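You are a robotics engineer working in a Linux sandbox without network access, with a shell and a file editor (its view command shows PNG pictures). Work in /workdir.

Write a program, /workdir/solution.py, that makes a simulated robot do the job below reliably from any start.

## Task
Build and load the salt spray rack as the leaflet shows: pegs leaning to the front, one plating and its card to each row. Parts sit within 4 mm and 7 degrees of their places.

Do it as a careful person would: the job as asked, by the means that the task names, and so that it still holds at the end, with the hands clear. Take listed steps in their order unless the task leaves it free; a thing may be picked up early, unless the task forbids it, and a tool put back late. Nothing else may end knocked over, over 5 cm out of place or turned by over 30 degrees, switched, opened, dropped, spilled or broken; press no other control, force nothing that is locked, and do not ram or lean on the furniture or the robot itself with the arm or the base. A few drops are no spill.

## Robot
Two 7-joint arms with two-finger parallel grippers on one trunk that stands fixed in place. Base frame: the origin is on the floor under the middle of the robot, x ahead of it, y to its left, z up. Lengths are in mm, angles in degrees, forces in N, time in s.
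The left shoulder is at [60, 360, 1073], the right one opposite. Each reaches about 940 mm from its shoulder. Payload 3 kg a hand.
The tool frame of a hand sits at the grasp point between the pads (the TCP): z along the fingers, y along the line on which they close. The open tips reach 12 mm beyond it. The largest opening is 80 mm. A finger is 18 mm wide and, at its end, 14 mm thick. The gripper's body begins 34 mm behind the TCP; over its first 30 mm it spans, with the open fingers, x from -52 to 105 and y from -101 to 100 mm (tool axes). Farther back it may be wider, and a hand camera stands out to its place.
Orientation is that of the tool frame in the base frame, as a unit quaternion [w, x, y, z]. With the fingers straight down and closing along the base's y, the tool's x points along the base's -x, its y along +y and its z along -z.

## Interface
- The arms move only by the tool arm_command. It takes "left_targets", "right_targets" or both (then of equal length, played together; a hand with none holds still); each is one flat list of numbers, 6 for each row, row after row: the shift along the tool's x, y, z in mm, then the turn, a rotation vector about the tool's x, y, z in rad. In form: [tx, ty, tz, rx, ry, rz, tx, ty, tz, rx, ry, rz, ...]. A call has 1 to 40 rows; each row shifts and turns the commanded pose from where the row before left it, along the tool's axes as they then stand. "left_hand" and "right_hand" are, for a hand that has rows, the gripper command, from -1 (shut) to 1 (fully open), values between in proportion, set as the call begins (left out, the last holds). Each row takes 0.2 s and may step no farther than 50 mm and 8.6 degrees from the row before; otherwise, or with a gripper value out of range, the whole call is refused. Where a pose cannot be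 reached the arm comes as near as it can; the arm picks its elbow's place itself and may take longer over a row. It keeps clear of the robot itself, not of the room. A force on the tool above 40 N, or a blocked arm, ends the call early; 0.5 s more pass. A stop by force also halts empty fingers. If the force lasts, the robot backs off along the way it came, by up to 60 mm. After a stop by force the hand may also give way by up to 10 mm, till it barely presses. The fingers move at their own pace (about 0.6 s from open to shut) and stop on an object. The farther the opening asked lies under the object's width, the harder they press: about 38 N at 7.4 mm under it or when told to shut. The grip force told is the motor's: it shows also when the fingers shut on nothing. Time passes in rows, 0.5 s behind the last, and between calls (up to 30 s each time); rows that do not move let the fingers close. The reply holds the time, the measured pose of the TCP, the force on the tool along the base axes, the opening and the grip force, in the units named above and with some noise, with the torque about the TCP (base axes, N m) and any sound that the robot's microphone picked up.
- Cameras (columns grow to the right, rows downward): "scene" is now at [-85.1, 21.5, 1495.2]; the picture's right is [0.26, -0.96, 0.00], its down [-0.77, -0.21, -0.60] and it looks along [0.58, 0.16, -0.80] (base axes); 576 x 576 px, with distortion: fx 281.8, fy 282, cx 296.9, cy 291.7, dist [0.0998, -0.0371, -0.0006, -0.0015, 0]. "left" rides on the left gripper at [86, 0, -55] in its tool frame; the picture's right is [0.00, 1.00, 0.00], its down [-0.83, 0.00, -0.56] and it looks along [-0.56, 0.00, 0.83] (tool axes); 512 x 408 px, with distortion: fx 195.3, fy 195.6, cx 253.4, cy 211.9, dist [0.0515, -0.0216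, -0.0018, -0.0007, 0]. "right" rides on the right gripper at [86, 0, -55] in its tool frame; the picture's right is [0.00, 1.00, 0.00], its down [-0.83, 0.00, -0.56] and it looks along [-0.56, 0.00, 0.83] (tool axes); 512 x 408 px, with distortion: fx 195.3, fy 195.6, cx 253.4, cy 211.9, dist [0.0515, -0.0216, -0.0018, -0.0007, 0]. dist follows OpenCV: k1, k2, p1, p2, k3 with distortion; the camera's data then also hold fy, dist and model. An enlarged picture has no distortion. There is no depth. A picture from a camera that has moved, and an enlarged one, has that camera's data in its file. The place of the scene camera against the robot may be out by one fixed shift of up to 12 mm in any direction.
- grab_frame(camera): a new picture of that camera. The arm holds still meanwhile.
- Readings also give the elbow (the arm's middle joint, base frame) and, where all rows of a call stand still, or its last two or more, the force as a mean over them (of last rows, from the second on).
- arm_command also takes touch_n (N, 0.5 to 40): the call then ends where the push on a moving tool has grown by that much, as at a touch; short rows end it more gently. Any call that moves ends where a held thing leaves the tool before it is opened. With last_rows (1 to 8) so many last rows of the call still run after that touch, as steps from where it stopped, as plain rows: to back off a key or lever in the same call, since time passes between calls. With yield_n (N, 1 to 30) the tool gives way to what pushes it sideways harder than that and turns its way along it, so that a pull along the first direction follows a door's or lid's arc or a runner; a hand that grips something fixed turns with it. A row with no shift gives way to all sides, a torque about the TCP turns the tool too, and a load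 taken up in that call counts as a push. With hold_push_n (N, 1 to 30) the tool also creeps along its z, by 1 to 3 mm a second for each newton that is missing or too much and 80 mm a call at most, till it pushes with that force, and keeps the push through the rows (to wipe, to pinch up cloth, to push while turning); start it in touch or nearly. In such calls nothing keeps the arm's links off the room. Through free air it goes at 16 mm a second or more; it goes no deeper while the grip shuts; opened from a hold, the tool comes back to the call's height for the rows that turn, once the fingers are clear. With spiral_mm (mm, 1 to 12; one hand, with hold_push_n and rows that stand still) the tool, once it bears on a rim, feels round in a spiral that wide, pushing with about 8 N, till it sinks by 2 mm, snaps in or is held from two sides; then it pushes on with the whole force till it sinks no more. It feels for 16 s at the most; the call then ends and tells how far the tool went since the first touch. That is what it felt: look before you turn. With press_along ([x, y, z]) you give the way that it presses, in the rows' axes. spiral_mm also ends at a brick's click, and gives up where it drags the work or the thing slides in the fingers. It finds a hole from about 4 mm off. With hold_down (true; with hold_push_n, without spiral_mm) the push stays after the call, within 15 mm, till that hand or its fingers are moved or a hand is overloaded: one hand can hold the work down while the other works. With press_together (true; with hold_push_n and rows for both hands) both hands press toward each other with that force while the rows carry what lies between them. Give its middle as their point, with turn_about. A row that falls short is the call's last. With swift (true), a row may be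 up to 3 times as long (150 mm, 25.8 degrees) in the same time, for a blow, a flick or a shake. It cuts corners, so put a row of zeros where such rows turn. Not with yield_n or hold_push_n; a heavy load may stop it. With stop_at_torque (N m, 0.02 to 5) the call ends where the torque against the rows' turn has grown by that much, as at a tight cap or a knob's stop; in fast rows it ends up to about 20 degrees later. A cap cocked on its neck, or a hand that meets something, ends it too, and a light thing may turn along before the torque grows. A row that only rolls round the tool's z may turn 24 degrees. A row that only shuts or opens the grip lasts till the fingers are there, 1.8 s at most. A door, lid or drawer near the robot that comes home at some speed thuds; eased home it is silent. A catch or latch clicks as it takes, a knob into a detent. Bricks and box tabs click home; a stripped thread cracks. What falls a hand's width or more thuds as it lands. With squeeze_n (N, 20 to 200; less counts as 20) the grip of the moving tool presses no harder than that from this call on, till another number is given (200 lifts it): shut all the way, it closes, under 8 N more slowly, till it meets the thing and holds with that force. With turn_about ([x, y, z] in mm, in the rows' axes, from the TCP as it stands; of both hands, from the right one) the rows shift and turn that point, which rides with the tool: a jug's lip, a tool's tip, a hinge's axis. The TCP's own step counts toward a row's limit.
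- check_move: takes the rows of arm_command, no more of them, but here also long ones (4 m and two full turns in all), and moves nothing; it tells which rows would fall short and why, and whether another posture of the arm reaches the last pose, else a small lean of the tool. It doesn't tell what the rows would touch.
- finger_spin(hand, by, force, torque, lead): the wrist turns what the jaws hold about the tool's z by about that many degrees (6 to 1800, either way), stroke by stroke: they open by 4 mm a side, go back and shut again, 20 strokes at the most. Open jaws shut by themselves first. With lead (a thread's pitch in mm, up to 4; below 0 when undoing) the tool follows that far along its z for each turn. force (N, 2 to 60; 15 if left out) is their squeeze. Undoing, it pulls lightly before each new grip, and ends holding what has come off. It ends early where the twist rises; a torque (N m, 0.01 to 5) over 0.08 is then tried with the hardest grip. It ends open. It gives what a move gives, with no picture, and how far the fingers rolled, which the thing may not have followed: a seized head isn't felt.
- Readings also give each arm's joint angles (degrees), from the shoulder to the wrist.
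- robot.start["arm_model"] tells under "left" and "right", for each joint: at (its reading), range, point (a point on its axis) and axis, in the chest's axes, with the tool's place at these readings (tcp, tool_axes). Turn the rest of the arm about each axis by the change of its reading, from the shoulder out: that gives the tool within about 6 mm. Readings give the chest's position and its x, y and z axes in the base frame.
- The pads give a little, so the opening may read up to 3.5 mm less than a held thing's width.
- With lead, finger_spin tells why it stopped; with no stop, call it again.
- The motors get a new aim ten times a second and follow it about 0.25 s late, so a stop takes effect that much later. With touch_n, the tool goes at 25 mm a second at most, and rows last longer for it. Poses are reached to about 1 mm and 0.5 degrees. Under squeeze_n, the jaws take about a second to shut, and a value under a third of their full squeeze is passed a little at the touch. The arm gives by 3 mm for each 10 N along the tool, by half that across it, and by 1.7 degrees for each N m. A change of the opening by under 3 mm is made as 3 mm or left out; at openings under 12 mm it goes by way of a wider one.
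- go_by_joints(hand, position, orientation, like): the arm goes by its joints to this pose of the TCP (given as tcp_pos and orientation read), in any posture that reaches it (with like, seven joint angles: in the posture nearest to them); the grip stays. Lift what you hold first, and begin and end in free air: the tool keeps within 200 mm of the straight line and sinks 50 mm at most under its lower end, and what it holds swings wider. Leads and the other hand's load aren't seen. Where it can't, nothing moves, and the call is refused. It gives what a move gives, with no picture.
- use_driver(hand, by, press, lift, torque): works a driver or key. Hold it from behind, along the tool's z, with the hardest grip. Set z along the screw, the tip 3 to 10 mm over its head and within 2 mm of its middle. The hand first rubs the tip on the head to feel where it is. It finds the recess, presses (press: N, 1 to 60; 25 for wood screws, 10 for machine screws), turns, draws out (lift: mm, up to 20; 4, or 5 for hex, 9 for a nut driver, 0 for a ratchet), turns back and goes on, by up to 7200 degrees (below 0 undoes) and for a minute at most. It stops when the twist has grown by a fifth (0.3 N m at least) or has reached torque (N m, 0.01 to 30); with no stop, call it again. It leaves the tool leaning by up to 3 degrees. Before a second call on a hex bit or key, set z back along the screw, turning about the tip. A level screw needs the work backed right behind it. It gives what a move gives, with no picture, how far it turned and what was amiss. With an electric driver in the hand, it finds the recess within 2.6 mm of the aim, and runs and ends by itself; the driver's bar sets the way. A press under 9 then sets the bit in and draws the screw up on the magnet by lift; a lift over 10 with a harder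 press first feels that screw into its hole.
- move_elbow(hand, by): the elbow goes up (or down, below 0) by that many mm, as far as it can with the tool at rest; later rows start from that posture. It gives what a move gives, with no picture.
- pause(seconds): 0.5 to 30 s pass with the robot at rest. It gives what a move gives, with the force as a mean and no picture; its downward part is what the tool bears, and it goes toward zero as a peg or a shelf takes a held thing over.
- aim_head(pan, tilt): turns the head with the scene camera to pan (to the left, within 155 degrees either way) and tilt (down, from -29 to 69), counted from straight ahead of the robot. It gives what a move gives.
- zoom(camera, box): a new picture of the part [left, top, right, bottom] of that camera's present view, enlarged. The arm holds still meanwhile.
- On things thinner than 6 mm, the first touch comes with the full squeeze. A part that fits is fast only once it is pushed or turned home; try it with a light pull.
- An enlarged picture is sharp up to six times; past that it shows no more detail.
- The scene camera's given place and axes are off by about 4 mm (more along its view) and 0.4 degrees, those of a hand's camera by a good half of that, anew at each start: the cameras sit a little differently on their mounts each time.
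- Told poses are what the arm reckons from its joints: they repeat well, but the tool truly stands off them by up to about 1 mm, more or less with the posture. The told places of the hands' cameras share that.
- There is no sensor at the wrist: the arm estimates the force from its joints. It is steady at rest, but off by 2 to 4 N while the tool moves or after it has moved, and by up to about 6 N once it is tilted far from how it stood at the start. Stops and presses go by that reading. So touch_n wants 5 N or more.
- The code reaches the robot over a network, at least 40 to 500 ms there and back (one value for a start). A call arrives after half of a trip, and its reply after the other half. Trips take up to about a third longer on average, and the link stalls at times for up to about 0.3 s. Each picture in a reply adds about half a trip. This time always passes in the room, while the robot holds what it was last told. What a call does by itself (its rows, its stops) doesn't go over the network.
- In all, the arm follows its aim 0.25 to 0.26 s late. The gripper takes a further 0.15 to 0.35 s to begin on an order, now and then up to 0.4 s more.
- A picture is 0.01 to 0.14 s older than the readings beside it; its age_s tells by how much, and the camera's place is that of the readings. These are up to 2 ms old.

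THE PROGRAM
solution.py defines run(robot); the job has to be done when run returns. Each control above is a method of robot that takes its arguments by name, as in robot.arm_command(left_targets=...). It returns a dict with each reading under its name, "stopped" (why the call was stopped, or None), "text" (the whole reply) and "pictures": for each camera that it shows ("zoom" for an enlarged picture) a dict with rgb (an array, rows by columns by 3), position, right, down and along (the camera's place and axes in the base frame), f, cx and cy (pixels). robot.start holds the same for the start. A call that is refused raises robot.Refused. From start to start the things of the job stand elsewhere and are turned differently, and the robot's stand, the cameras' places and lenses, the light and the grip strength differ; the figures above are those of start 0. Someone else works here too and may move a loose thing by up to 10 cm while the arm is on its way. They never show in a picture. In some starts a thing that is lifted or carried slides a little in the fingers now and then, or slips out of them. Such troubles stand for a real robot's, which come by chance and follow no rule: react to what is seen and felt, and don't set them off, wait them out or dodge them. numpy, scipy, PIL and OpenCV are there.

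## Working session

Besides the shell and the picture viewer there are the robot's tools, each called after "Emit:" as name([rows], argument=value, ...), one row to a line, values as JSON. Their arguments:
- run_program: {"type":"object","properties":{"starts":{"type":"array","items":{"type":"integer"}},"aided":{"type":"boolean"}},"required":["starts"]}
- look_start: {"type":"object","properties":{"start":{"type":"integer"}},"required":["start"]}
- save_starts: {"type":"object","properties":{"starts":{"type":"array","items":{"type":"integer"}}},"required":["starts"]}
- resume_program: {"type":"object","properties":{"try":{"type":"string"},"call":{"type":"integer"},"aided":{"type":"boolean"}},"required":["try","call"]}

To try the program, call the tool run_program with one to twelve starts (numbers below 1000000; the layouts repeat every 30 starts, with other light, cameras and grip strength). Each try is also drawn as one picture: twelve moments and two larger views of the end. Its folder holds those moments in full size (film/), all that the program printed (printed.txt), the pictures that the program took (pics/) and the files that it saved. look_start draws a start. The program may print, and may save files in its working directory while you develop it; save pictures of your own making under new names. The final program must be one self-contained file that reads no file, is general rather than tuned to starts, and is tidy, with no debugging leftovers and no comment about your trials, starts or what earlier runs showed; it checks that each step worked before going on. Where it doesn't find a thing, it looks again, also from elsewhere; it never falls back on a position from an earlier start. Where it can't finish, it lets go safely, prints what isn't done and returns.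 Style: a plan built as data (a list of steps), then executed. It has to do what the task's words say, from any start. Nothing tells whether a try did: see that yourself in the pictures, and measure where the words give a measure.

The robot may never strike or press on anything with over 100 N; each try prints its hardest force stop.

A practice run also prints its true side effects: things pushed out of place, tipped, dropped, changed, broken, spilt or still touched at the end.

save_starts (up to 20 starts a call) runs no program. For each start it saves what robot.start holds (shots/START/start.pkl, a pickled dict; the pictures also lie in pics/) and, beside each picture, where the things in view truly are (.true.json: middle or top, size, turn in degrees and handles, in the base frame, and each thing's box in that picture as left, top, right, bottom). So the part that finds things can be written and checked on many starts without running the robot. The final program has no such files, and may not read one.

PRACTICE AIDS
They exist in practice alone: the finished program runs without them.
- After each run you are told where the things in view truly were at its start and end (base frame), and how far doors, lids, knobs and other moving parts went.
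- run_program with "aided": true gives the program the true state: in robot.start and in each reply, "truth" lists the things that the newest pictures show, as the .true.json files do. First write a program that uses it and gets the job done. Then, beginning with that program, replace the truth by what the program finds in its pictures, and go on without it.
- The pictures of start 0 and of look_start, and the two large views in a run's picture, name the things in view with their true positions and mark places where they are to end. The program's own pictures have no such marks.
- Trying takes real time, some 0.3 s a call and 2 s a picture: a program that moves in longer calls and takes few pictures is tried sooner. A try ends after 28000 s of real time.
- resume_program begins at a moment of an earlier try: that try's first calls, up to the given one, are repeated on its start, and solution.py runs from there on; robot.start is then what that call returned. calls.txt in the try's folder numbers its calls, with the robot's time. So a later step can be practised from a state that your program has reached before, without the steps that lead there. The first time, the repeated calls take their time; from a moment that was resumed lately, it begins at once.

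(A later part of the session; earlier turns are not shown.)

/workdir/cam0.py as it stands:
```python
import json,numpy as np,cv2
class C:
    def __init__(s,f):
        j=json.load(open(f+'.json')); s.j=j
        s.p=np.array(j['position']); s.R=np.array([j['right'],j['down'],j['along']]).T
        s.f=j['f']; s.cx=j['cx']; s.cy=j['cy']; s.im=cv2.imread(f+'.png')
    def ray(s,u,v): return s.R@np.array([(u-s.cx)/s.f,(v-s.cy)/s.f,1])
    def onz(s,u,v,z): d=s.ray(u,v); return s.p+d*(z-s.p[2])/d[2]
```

View /workdir/pics/m.png

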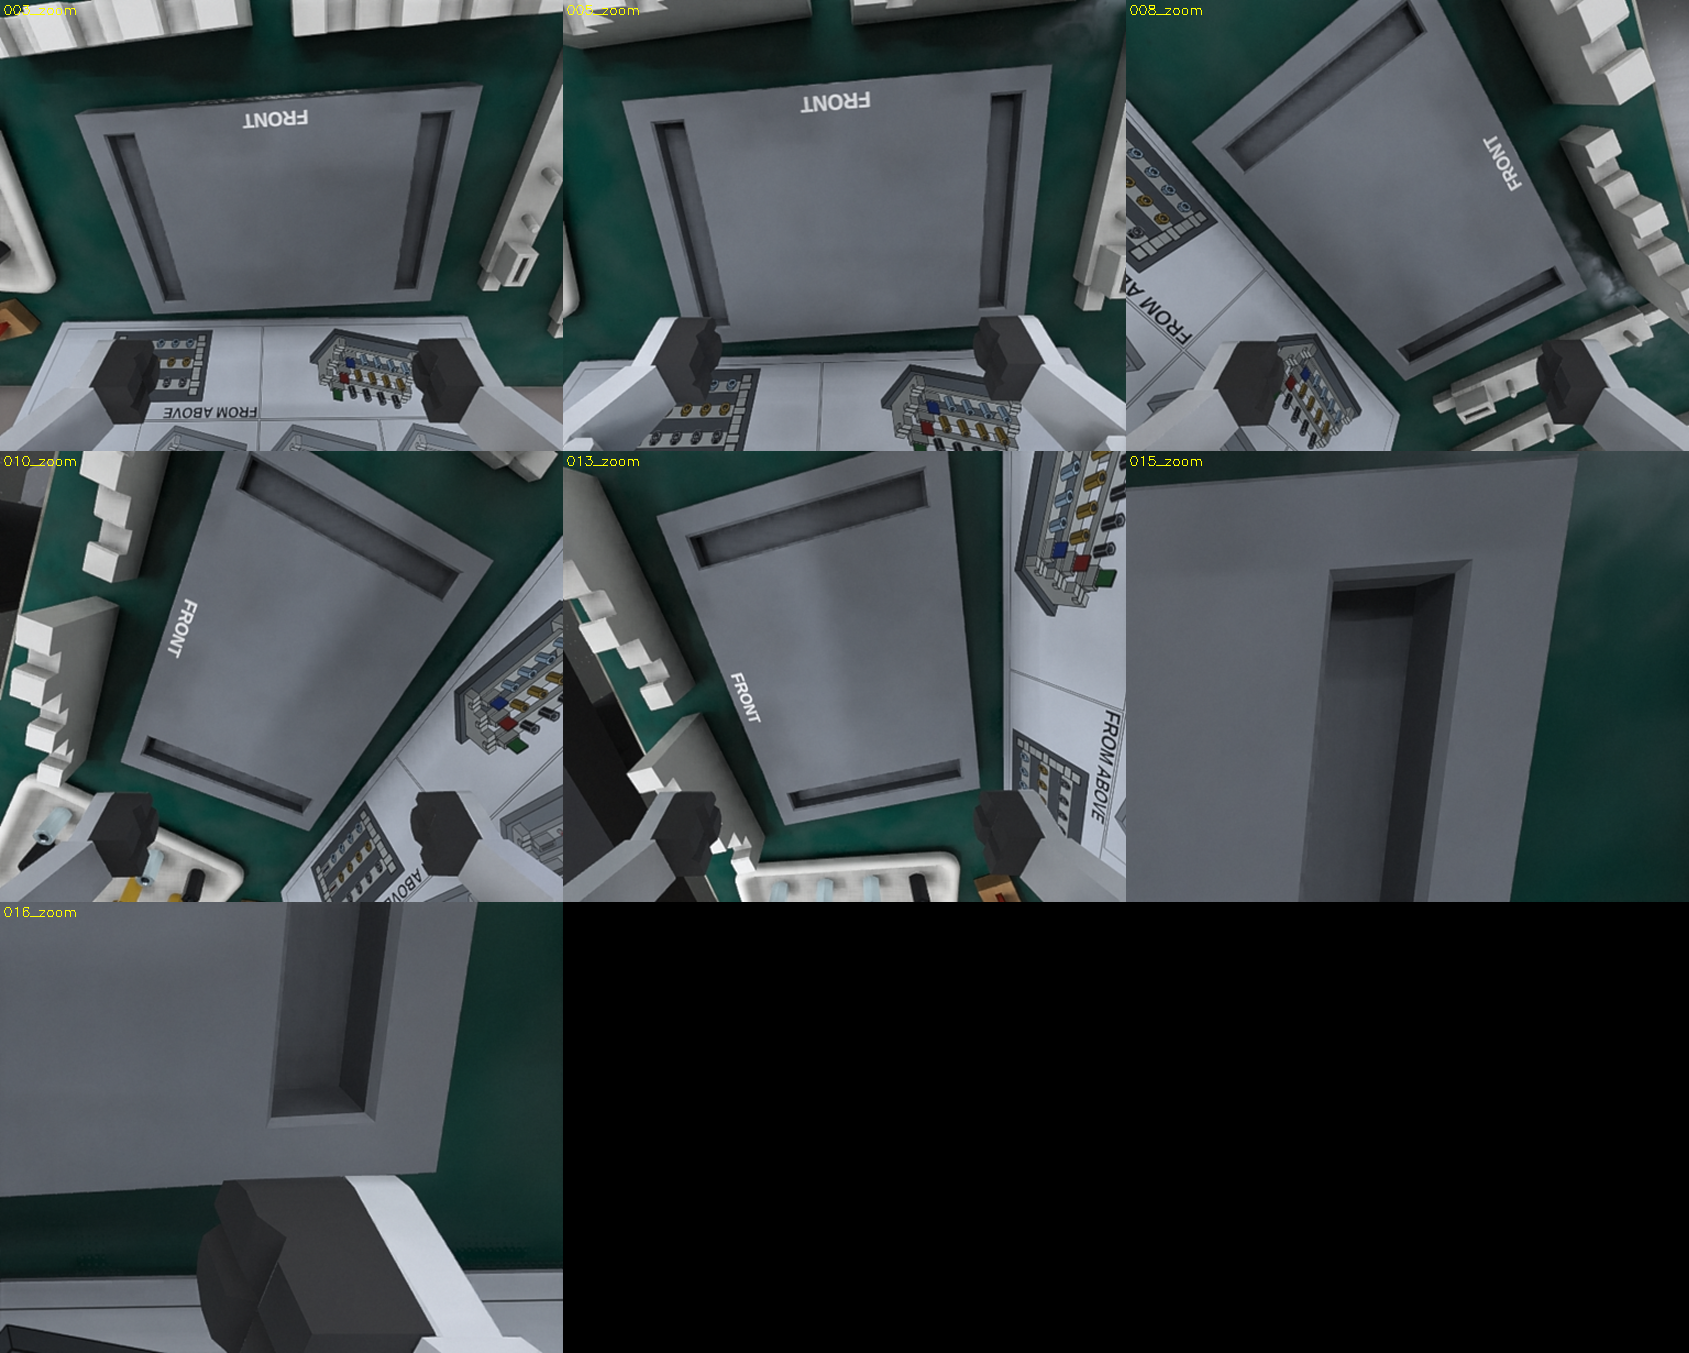

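View /workdir/pics/m2.png

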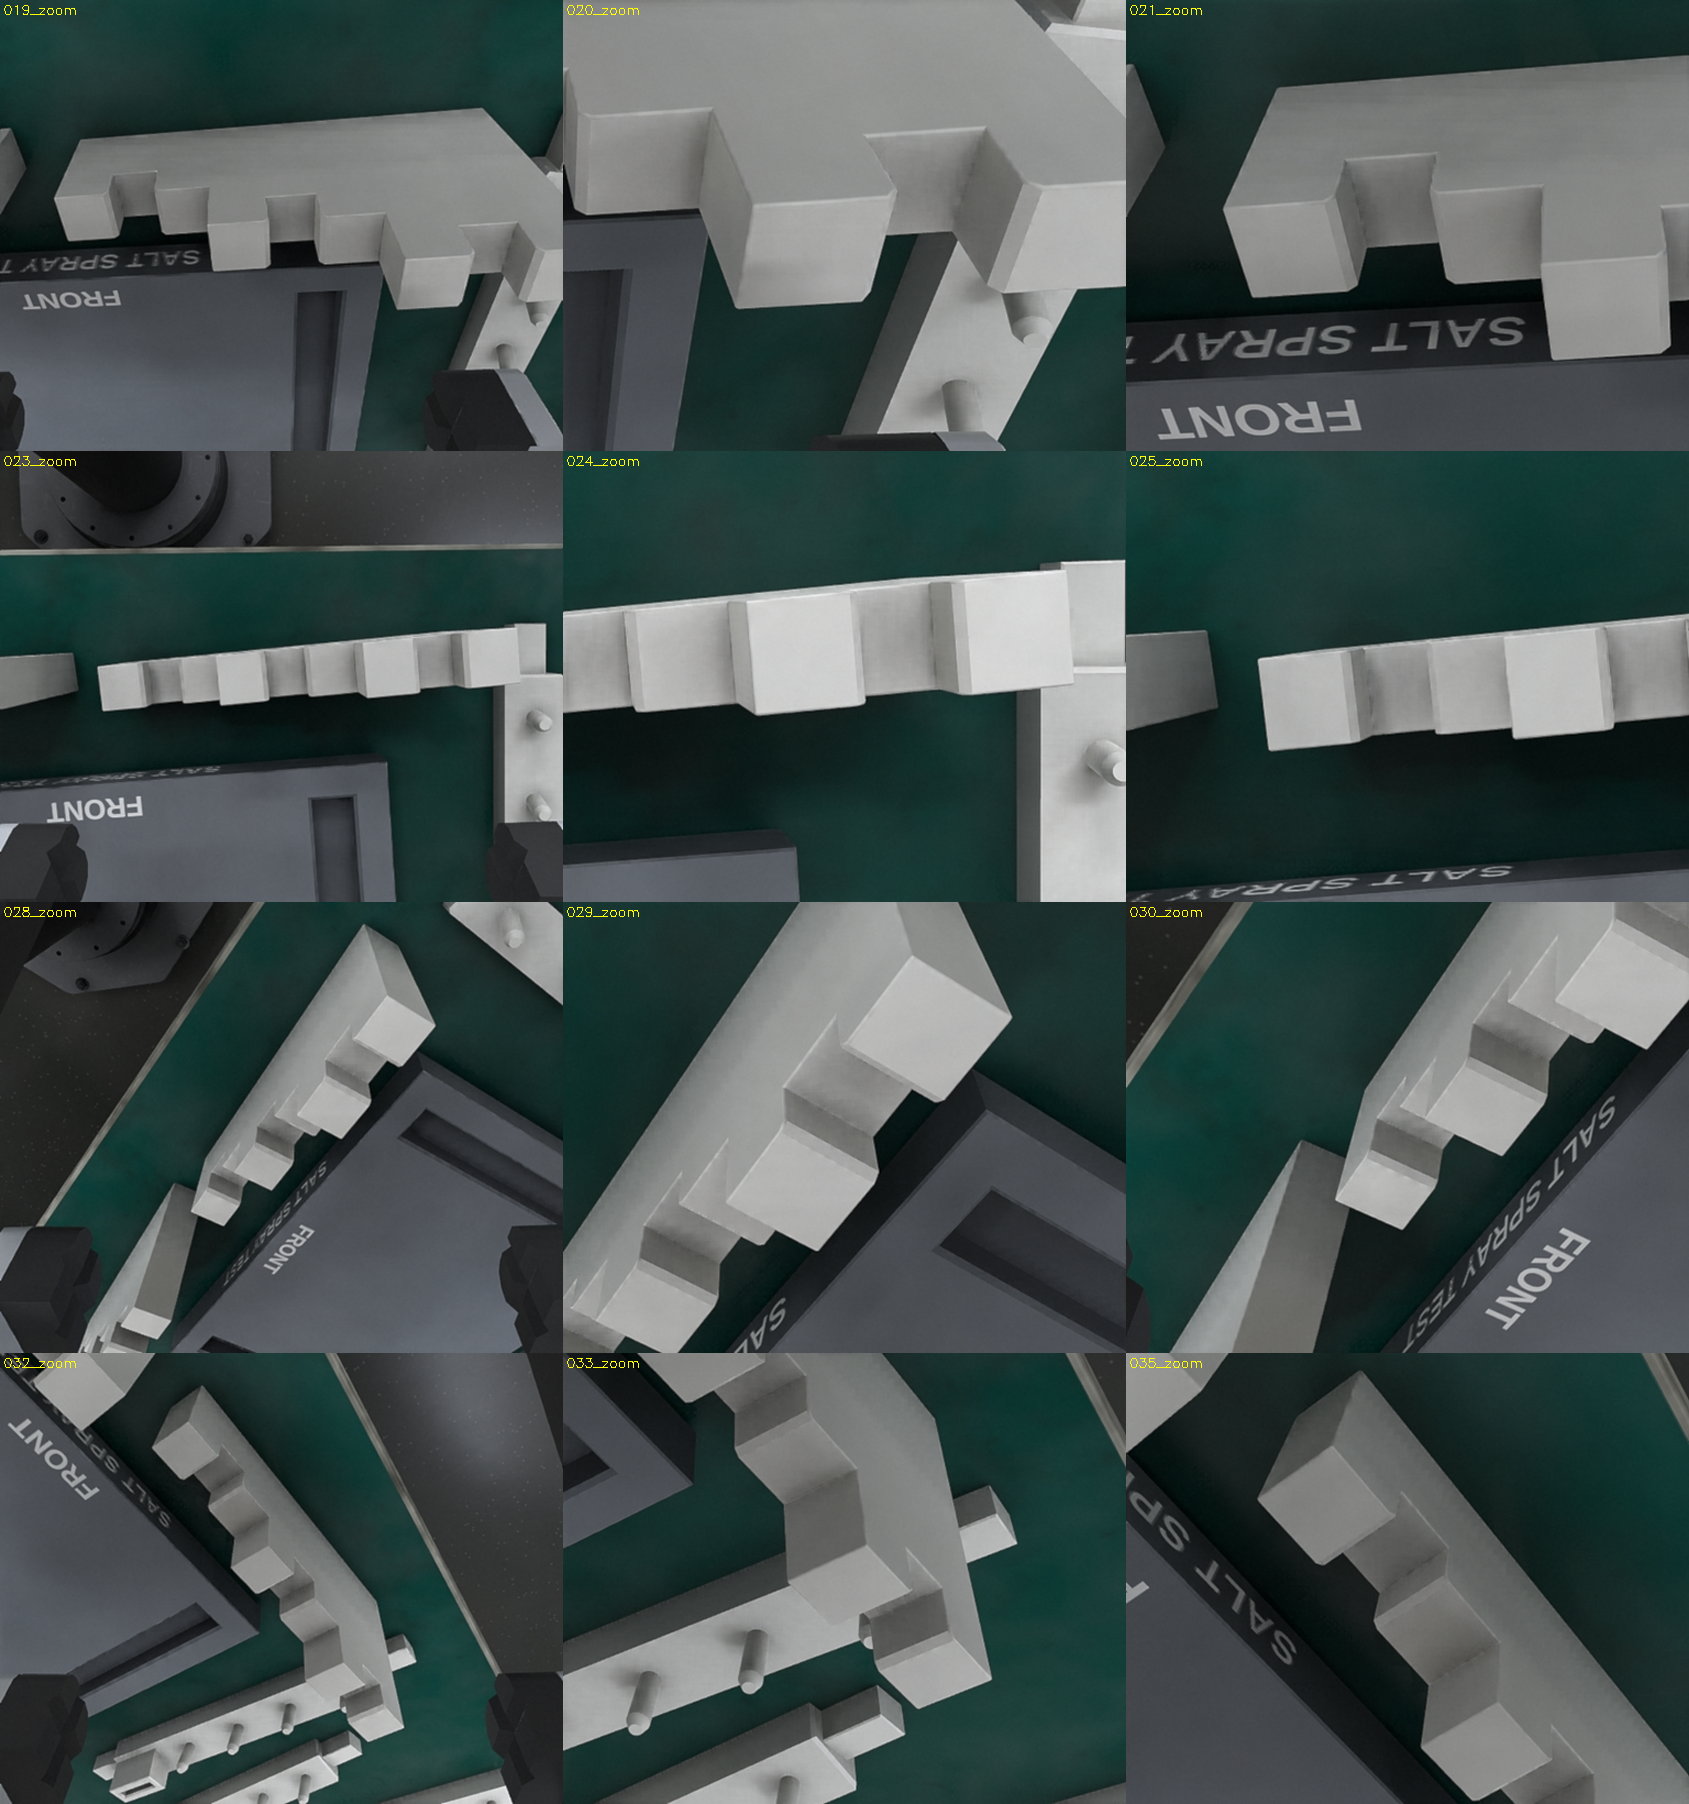

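View /workdir/pics/m3.png

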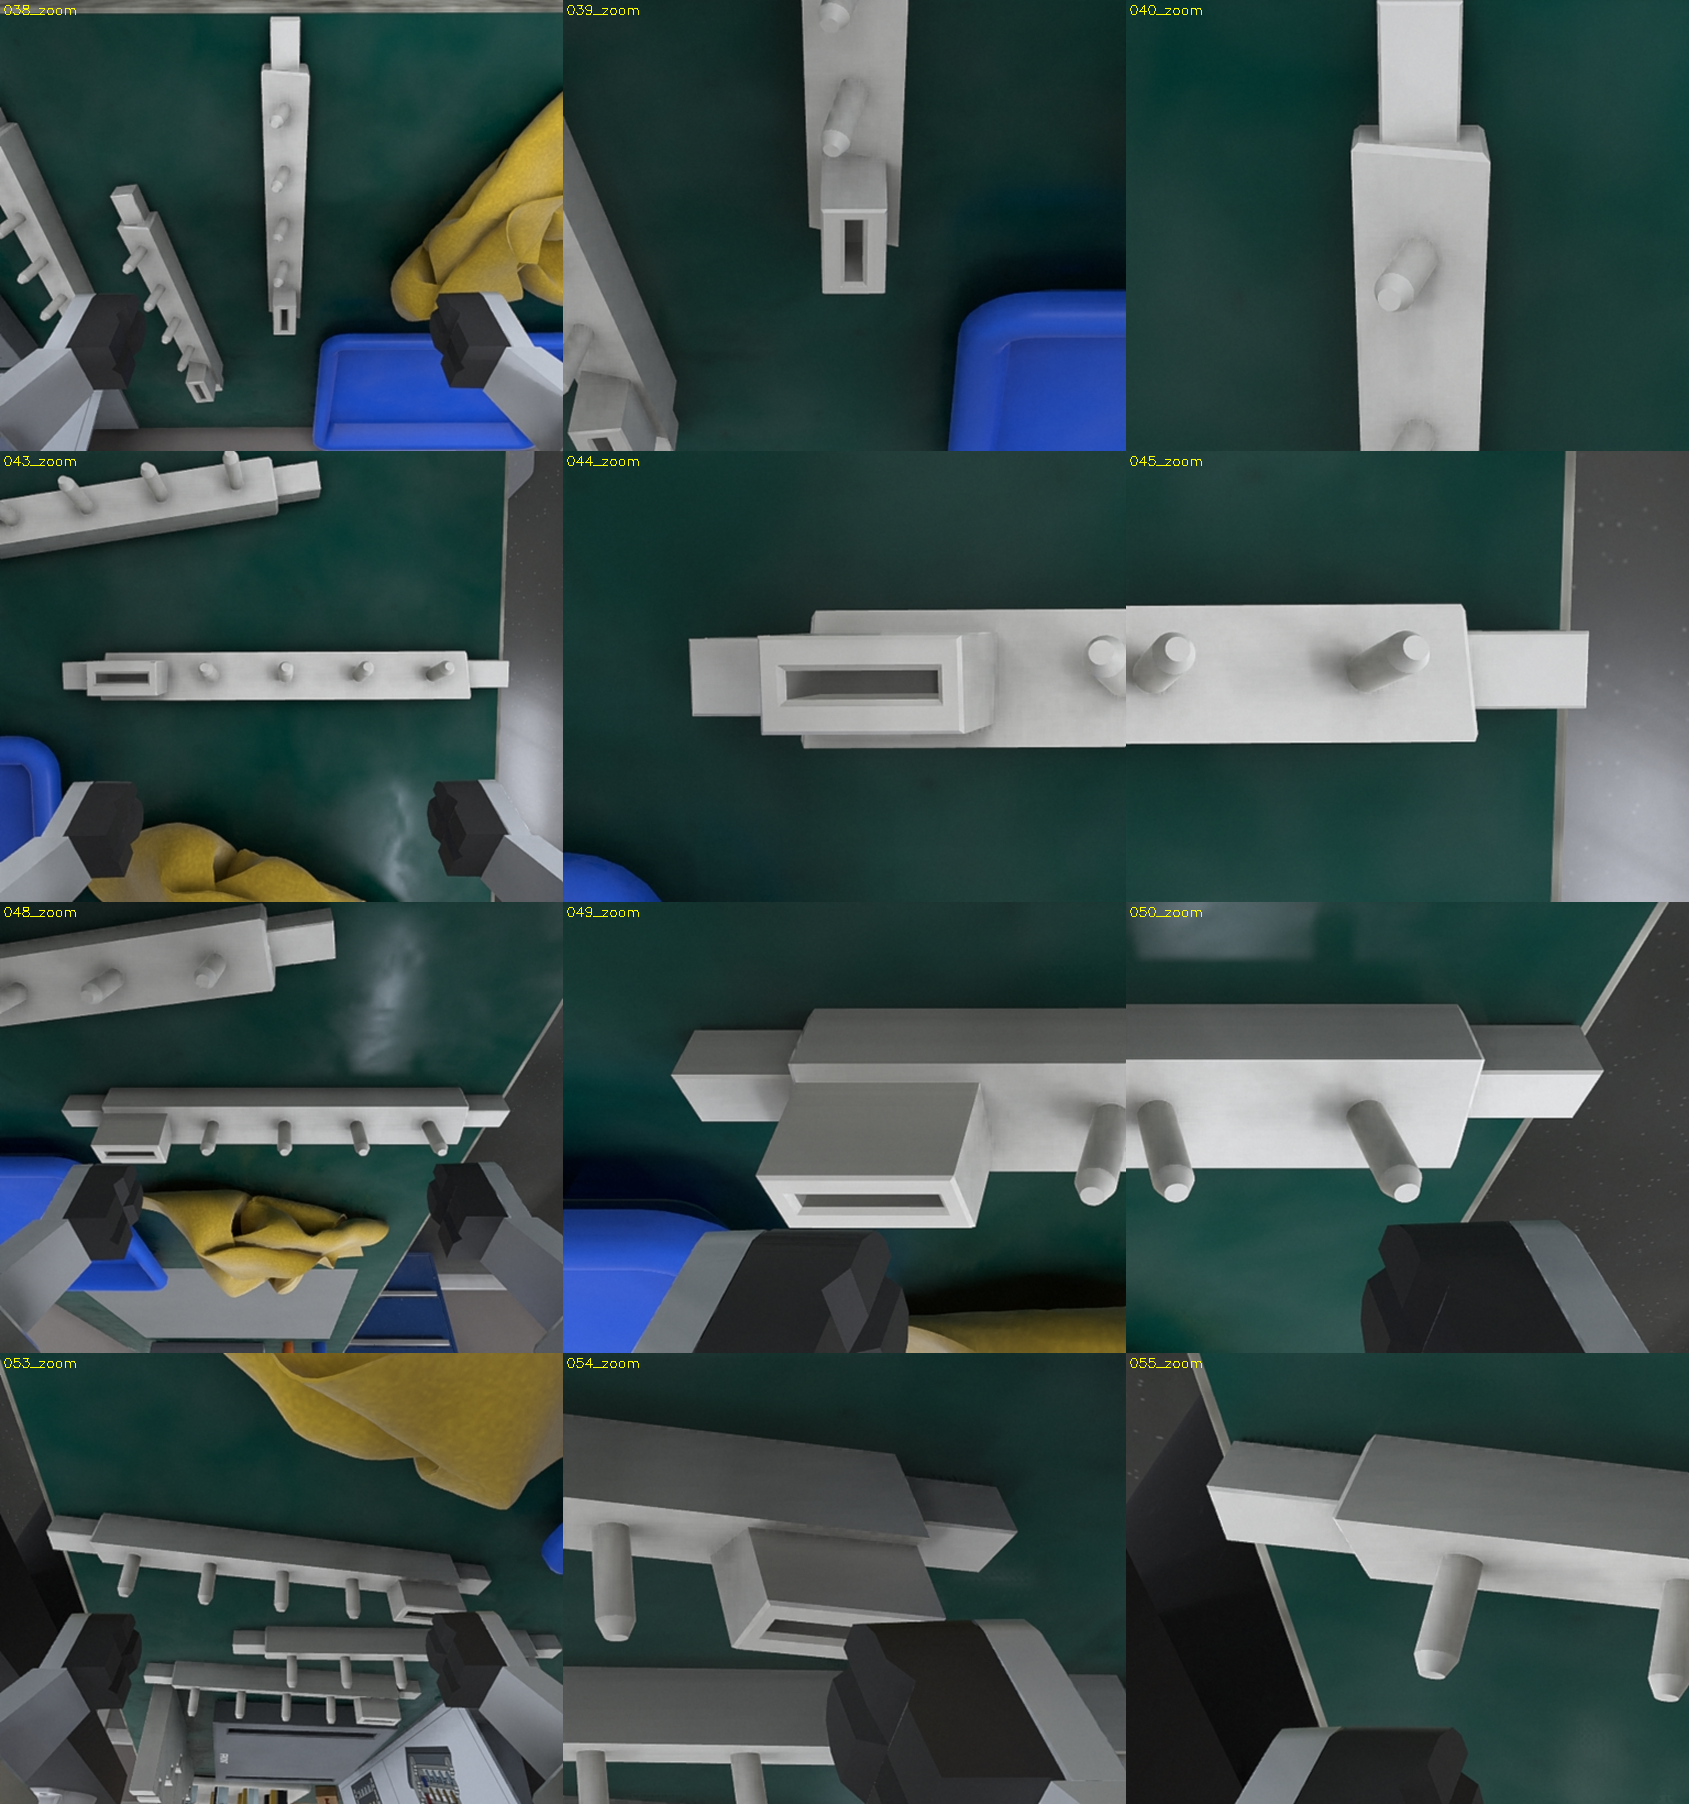

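View /workdir/pics/m4.png

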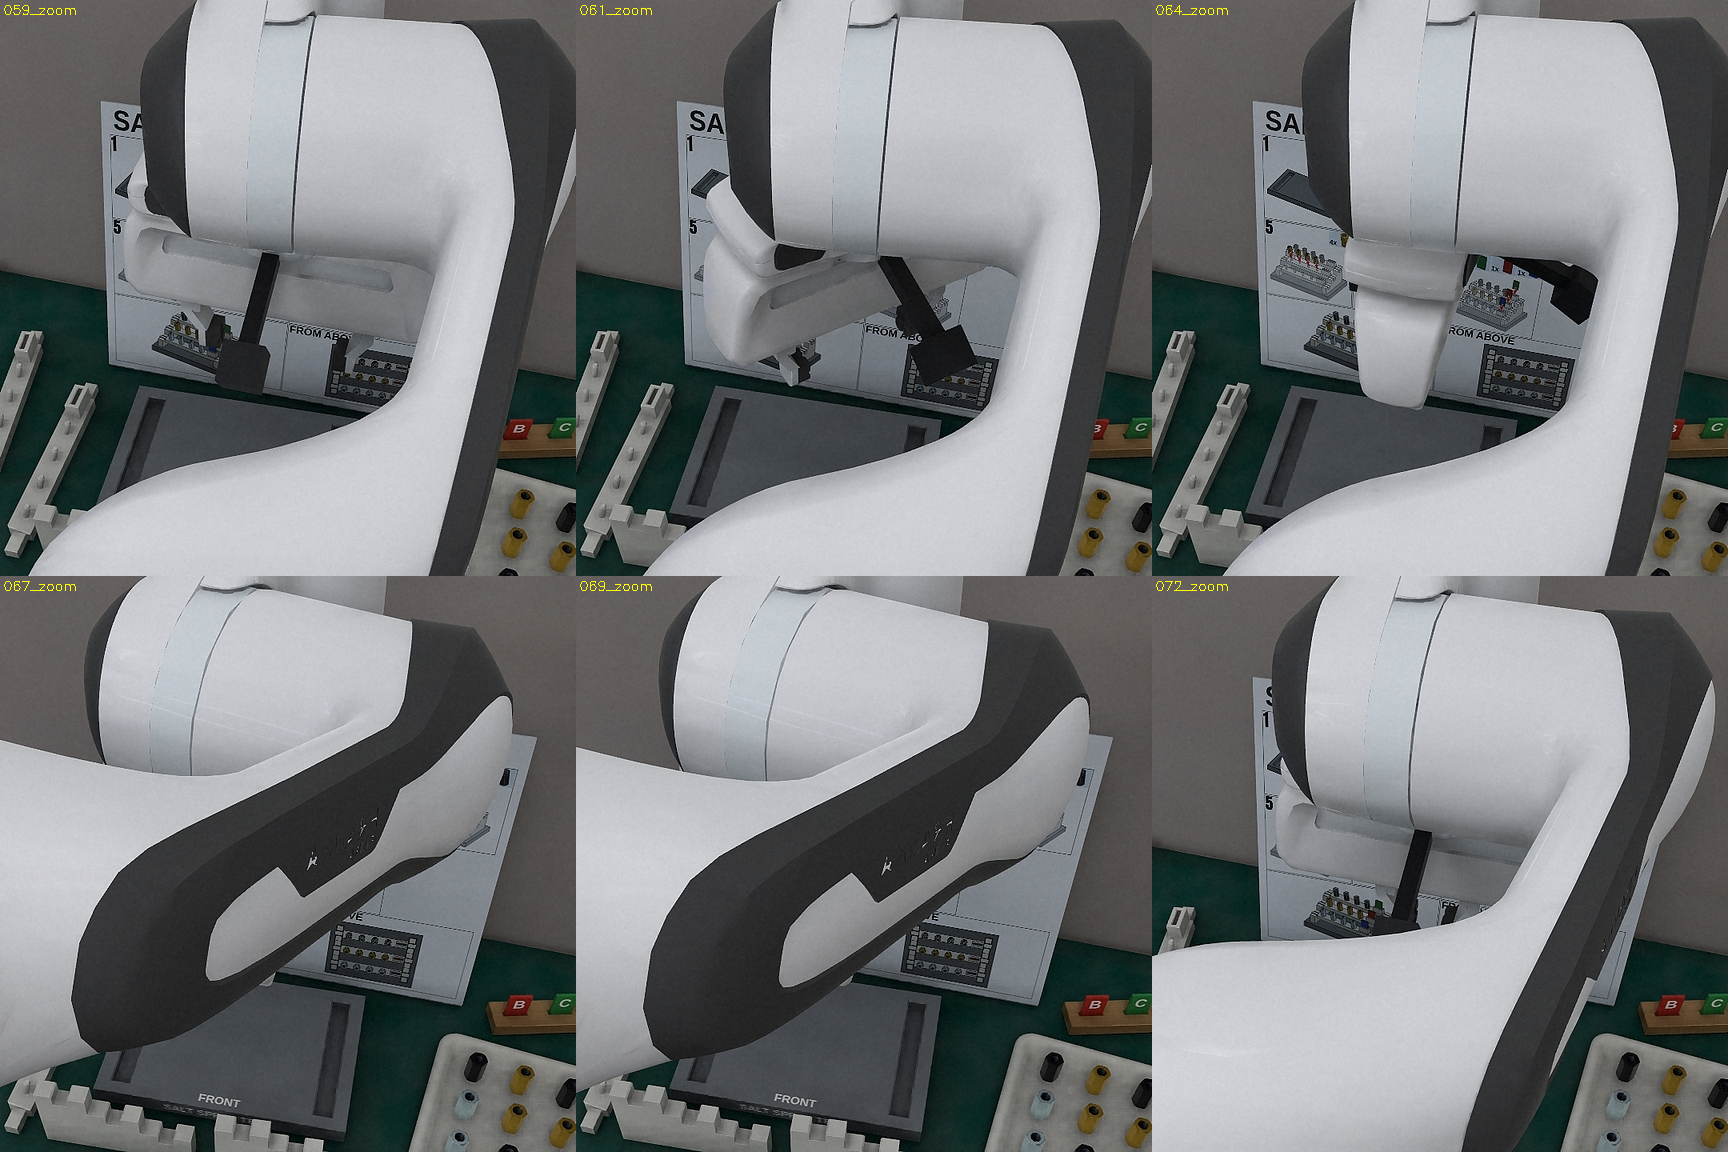

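View /workdir/pics/m5.png

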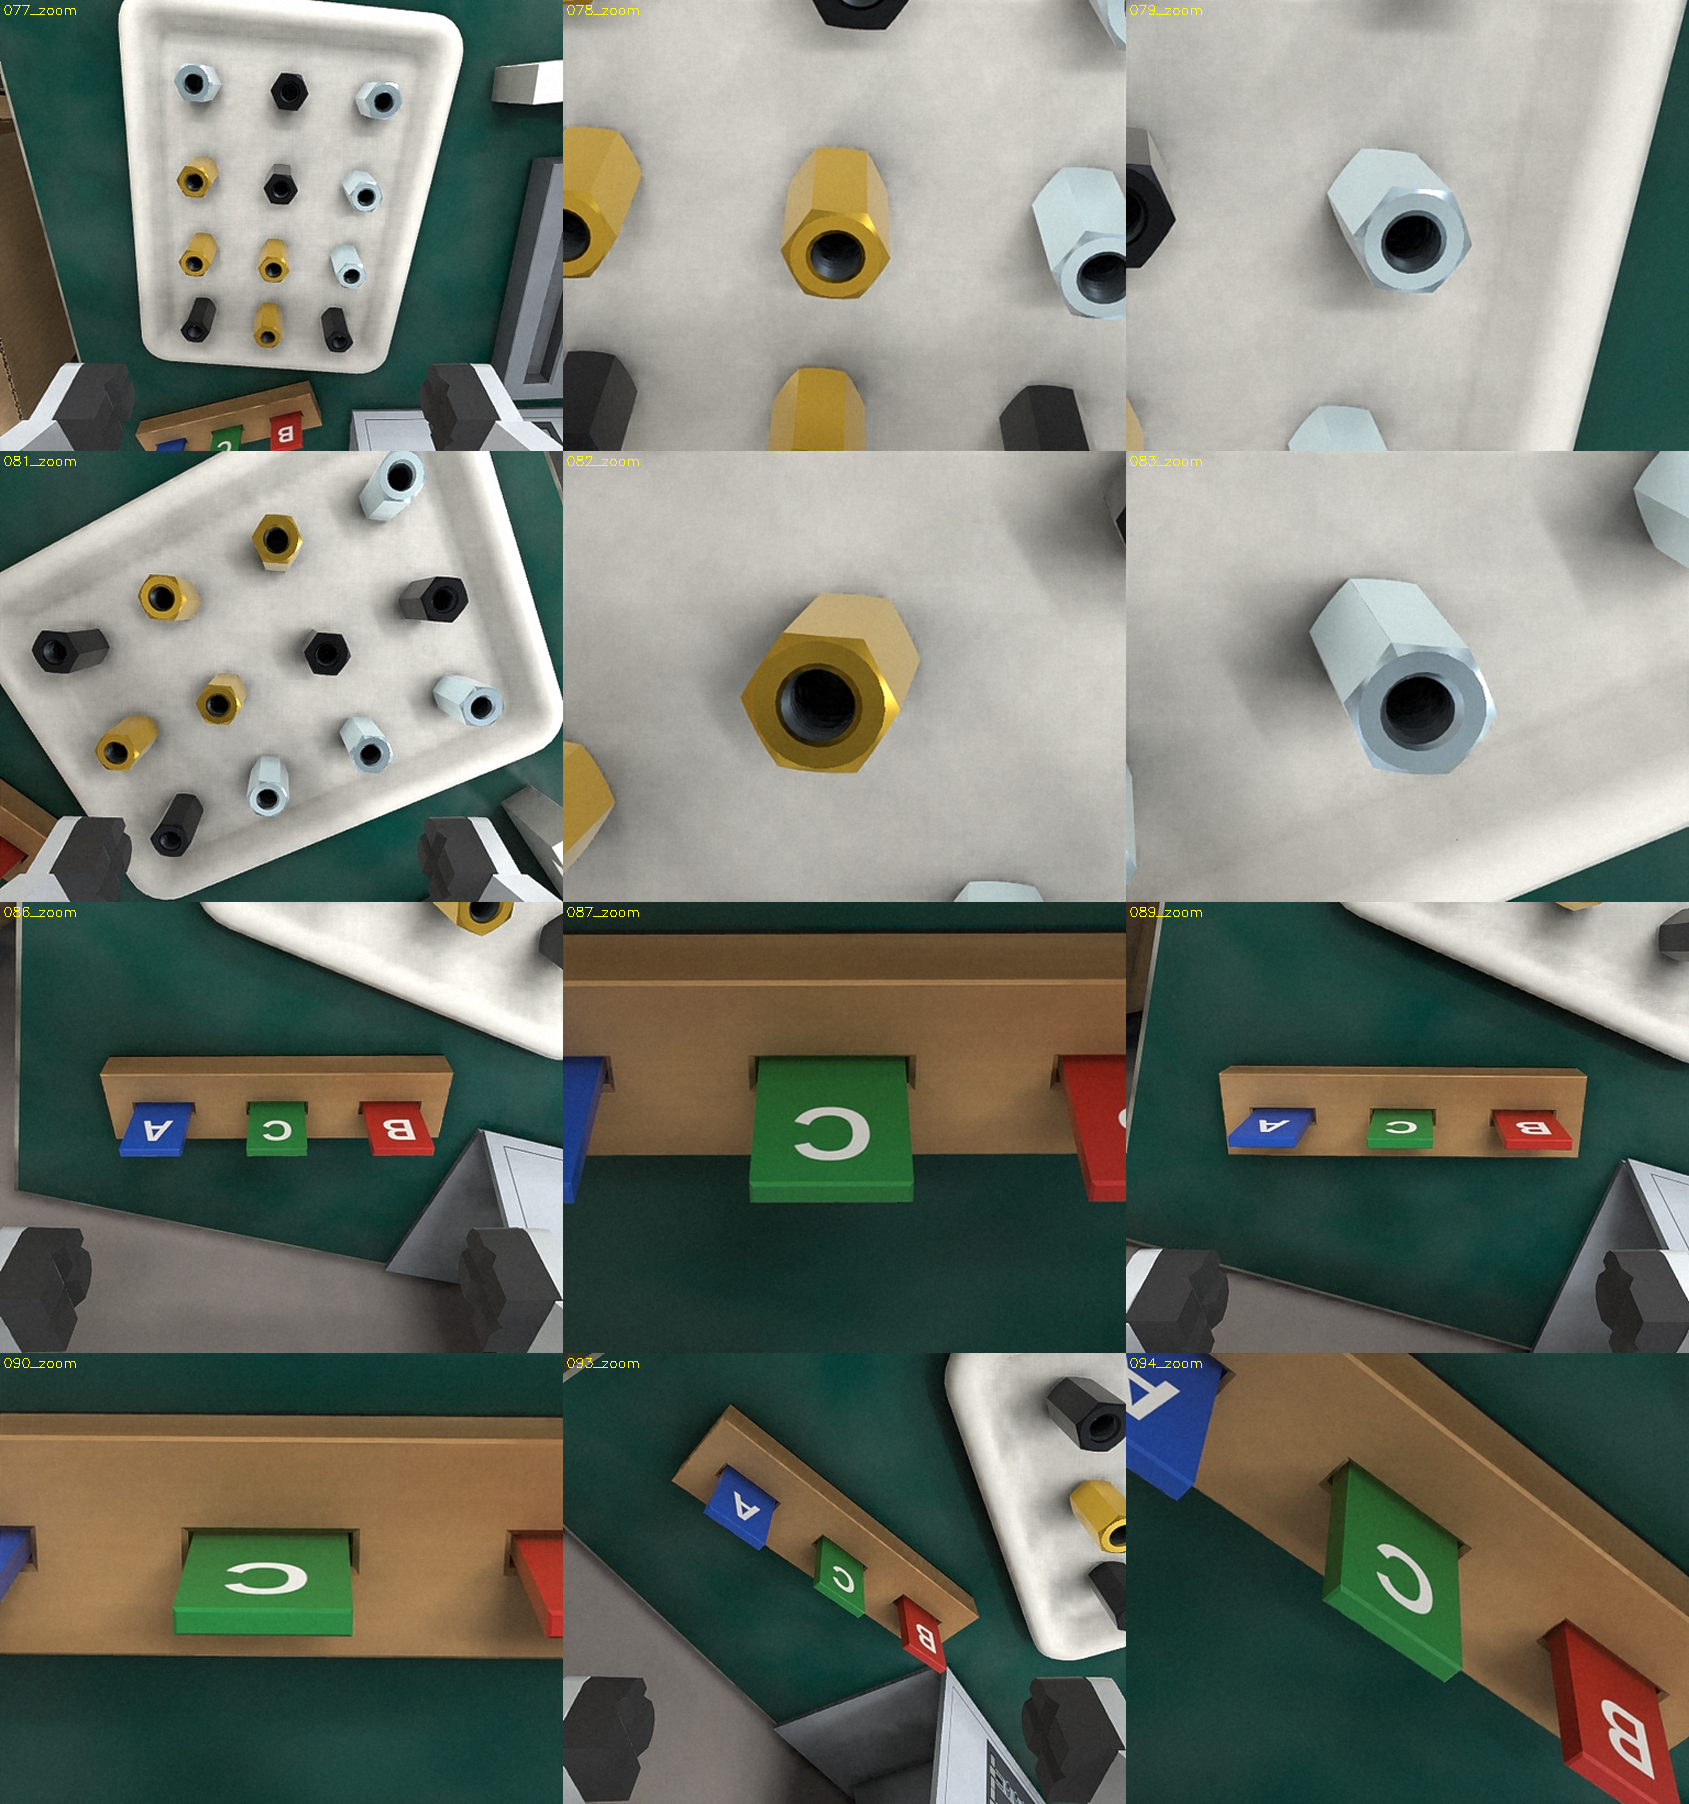

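```bash
mkdir -p /workdir/src; cd /workdir; python3 - <<'E'
from cam0 import *
np.set_printoptions(precision=1,suppress=True)
from scipy.spatial.transform import Rotation as Rot
P='runs/006_start0/pics/'
def tri(obs):
    A=np.zeros((3,3));b=np.zeros(3)
    for n,u,v in obs:
        c=C(P+n+'_zoom'); d=c.ray(u/1.1%512,v/1.1%410); d/=np.linalg.norm(d); M=np.eye(3)-np.outer(d,d); A+=M;b+=M@c.p
    return np.linalg.solve(A,b)
def loc(X,c,yaw): return Rot.from_euler('z',yaw,degrees=True).inv().apply(X-np.array([*c,750]))
# end: face x=-9 plane from 019
c=C(P+'019_zoom'); R=Rot.from_euler('z',5,degrees=True).as_matrix(); o=np.array([306,242,750.])
def onplane(c,u,v,o,R,ax,val):
    d=R.T@c.ray(u/1.1%512,v/1.1%410); p=R.T@(c.p-o); return p+d*(val-p[ax])/d[ax]
for uv in [(80,140),(482,108),(54,198),(104,195),(113,174),(156,171),(160,190),(209,187),(208,224),(264,221),(266,197),(315,194),(321,217),(385,213),(405,259),(466,255),(459,225),(517,221),(536,249)]:
    print(uv,onplane(c,*uv,o,R,0,-9))
print('bar')
o=np.array([372,521,750.])
for nm,obs in dict(tenon_tr=[('045',1588,631),('050',1603,1071)],tenon_tl=[('044',690,639),('049',671,1076)],bodyfr=[('045',1463,605),('050',1483,1060)],bodybr=[('045',1477,741),('050',1452,1167)],bodyfl=[('044',815,611),('049',790,1065)],
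  tip1=[('045',1416,648),('050',1407,1192)],tip2=[('045',1173,646),('050',1175,1192)],tip4=[('044',1101,653),('049',1093,1194)],
  h1=[('044',760,636),('049',757,1176)],h2=[('044',958,635),('049',954,1176)],h3=[('044',962,733),('049',975,1226)],s1=[('044',779,666),('049',782,1187)],s2=[('044',942,704),('049',956,1214)],s3=[('044',787,671),('049',793,1193)]).items():
    print(nm,loc(tri(obs),(372,521),0))
E
```

```text
(80, 140) [ -9.  -73.7  -0.9]
(482, 108) [-9.  77.7 -2.3]
(54, 198) [ -9.  -73.7  38.5]
(104, 195) [ -9.  -57.2  38.7]
(113, 174) [ -9.  -56.3  26.1]
(156, 171) [ -9.  -41.5  26.1]
(160, 190) [ -9.  -39.   38.1]
(209, 187) [ -9.  -23.2  38.3]
(208, 224) [ -9.  -23.1  57.8]
(264, 221) [-9.  -6.9 58.1]
(266, 197) [-9.  -5.5 46.1]
(315, 194) [-9.   9.3 46.2]
(321, 217) [-9.   9.4 58. ]
(385, 213) [-9.  27.4 58.1]
(405, 259) [-9.  27.5 77.9]
(466, 255) [-9.  42.7 77.8]
(459, 225) [-9.  45.3 65.6]
(517, 221) [-9.  60.7 65.5]
(536, 249) [-9.  60.2 77.1]
bar
tenon_tr [-120.2   -7.9   11.5]
tenon_tl [115.5  -7.7  11.9]
bodyfr [-96.6 -12.8  12.9]
bodybr [-96.7  11.1  19.3]
bodyfl [ 91.8 -12.6  13.3]
tip1 [-78.4  -6.1  35.2]
tip2 [-39.6  -6.6  35.6]
tip4 [35.9 -5.9 35. ]
h1 [91.4 -8.8 33.6]
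h2 [59.  -8.8 33.5]
h3 [58.9  7.2 33.5]
s1 [89.2 -3.9 32.6]
s2 [61.5  2.4 34.1]
s3 [87.5 -3.1 33.3]
```

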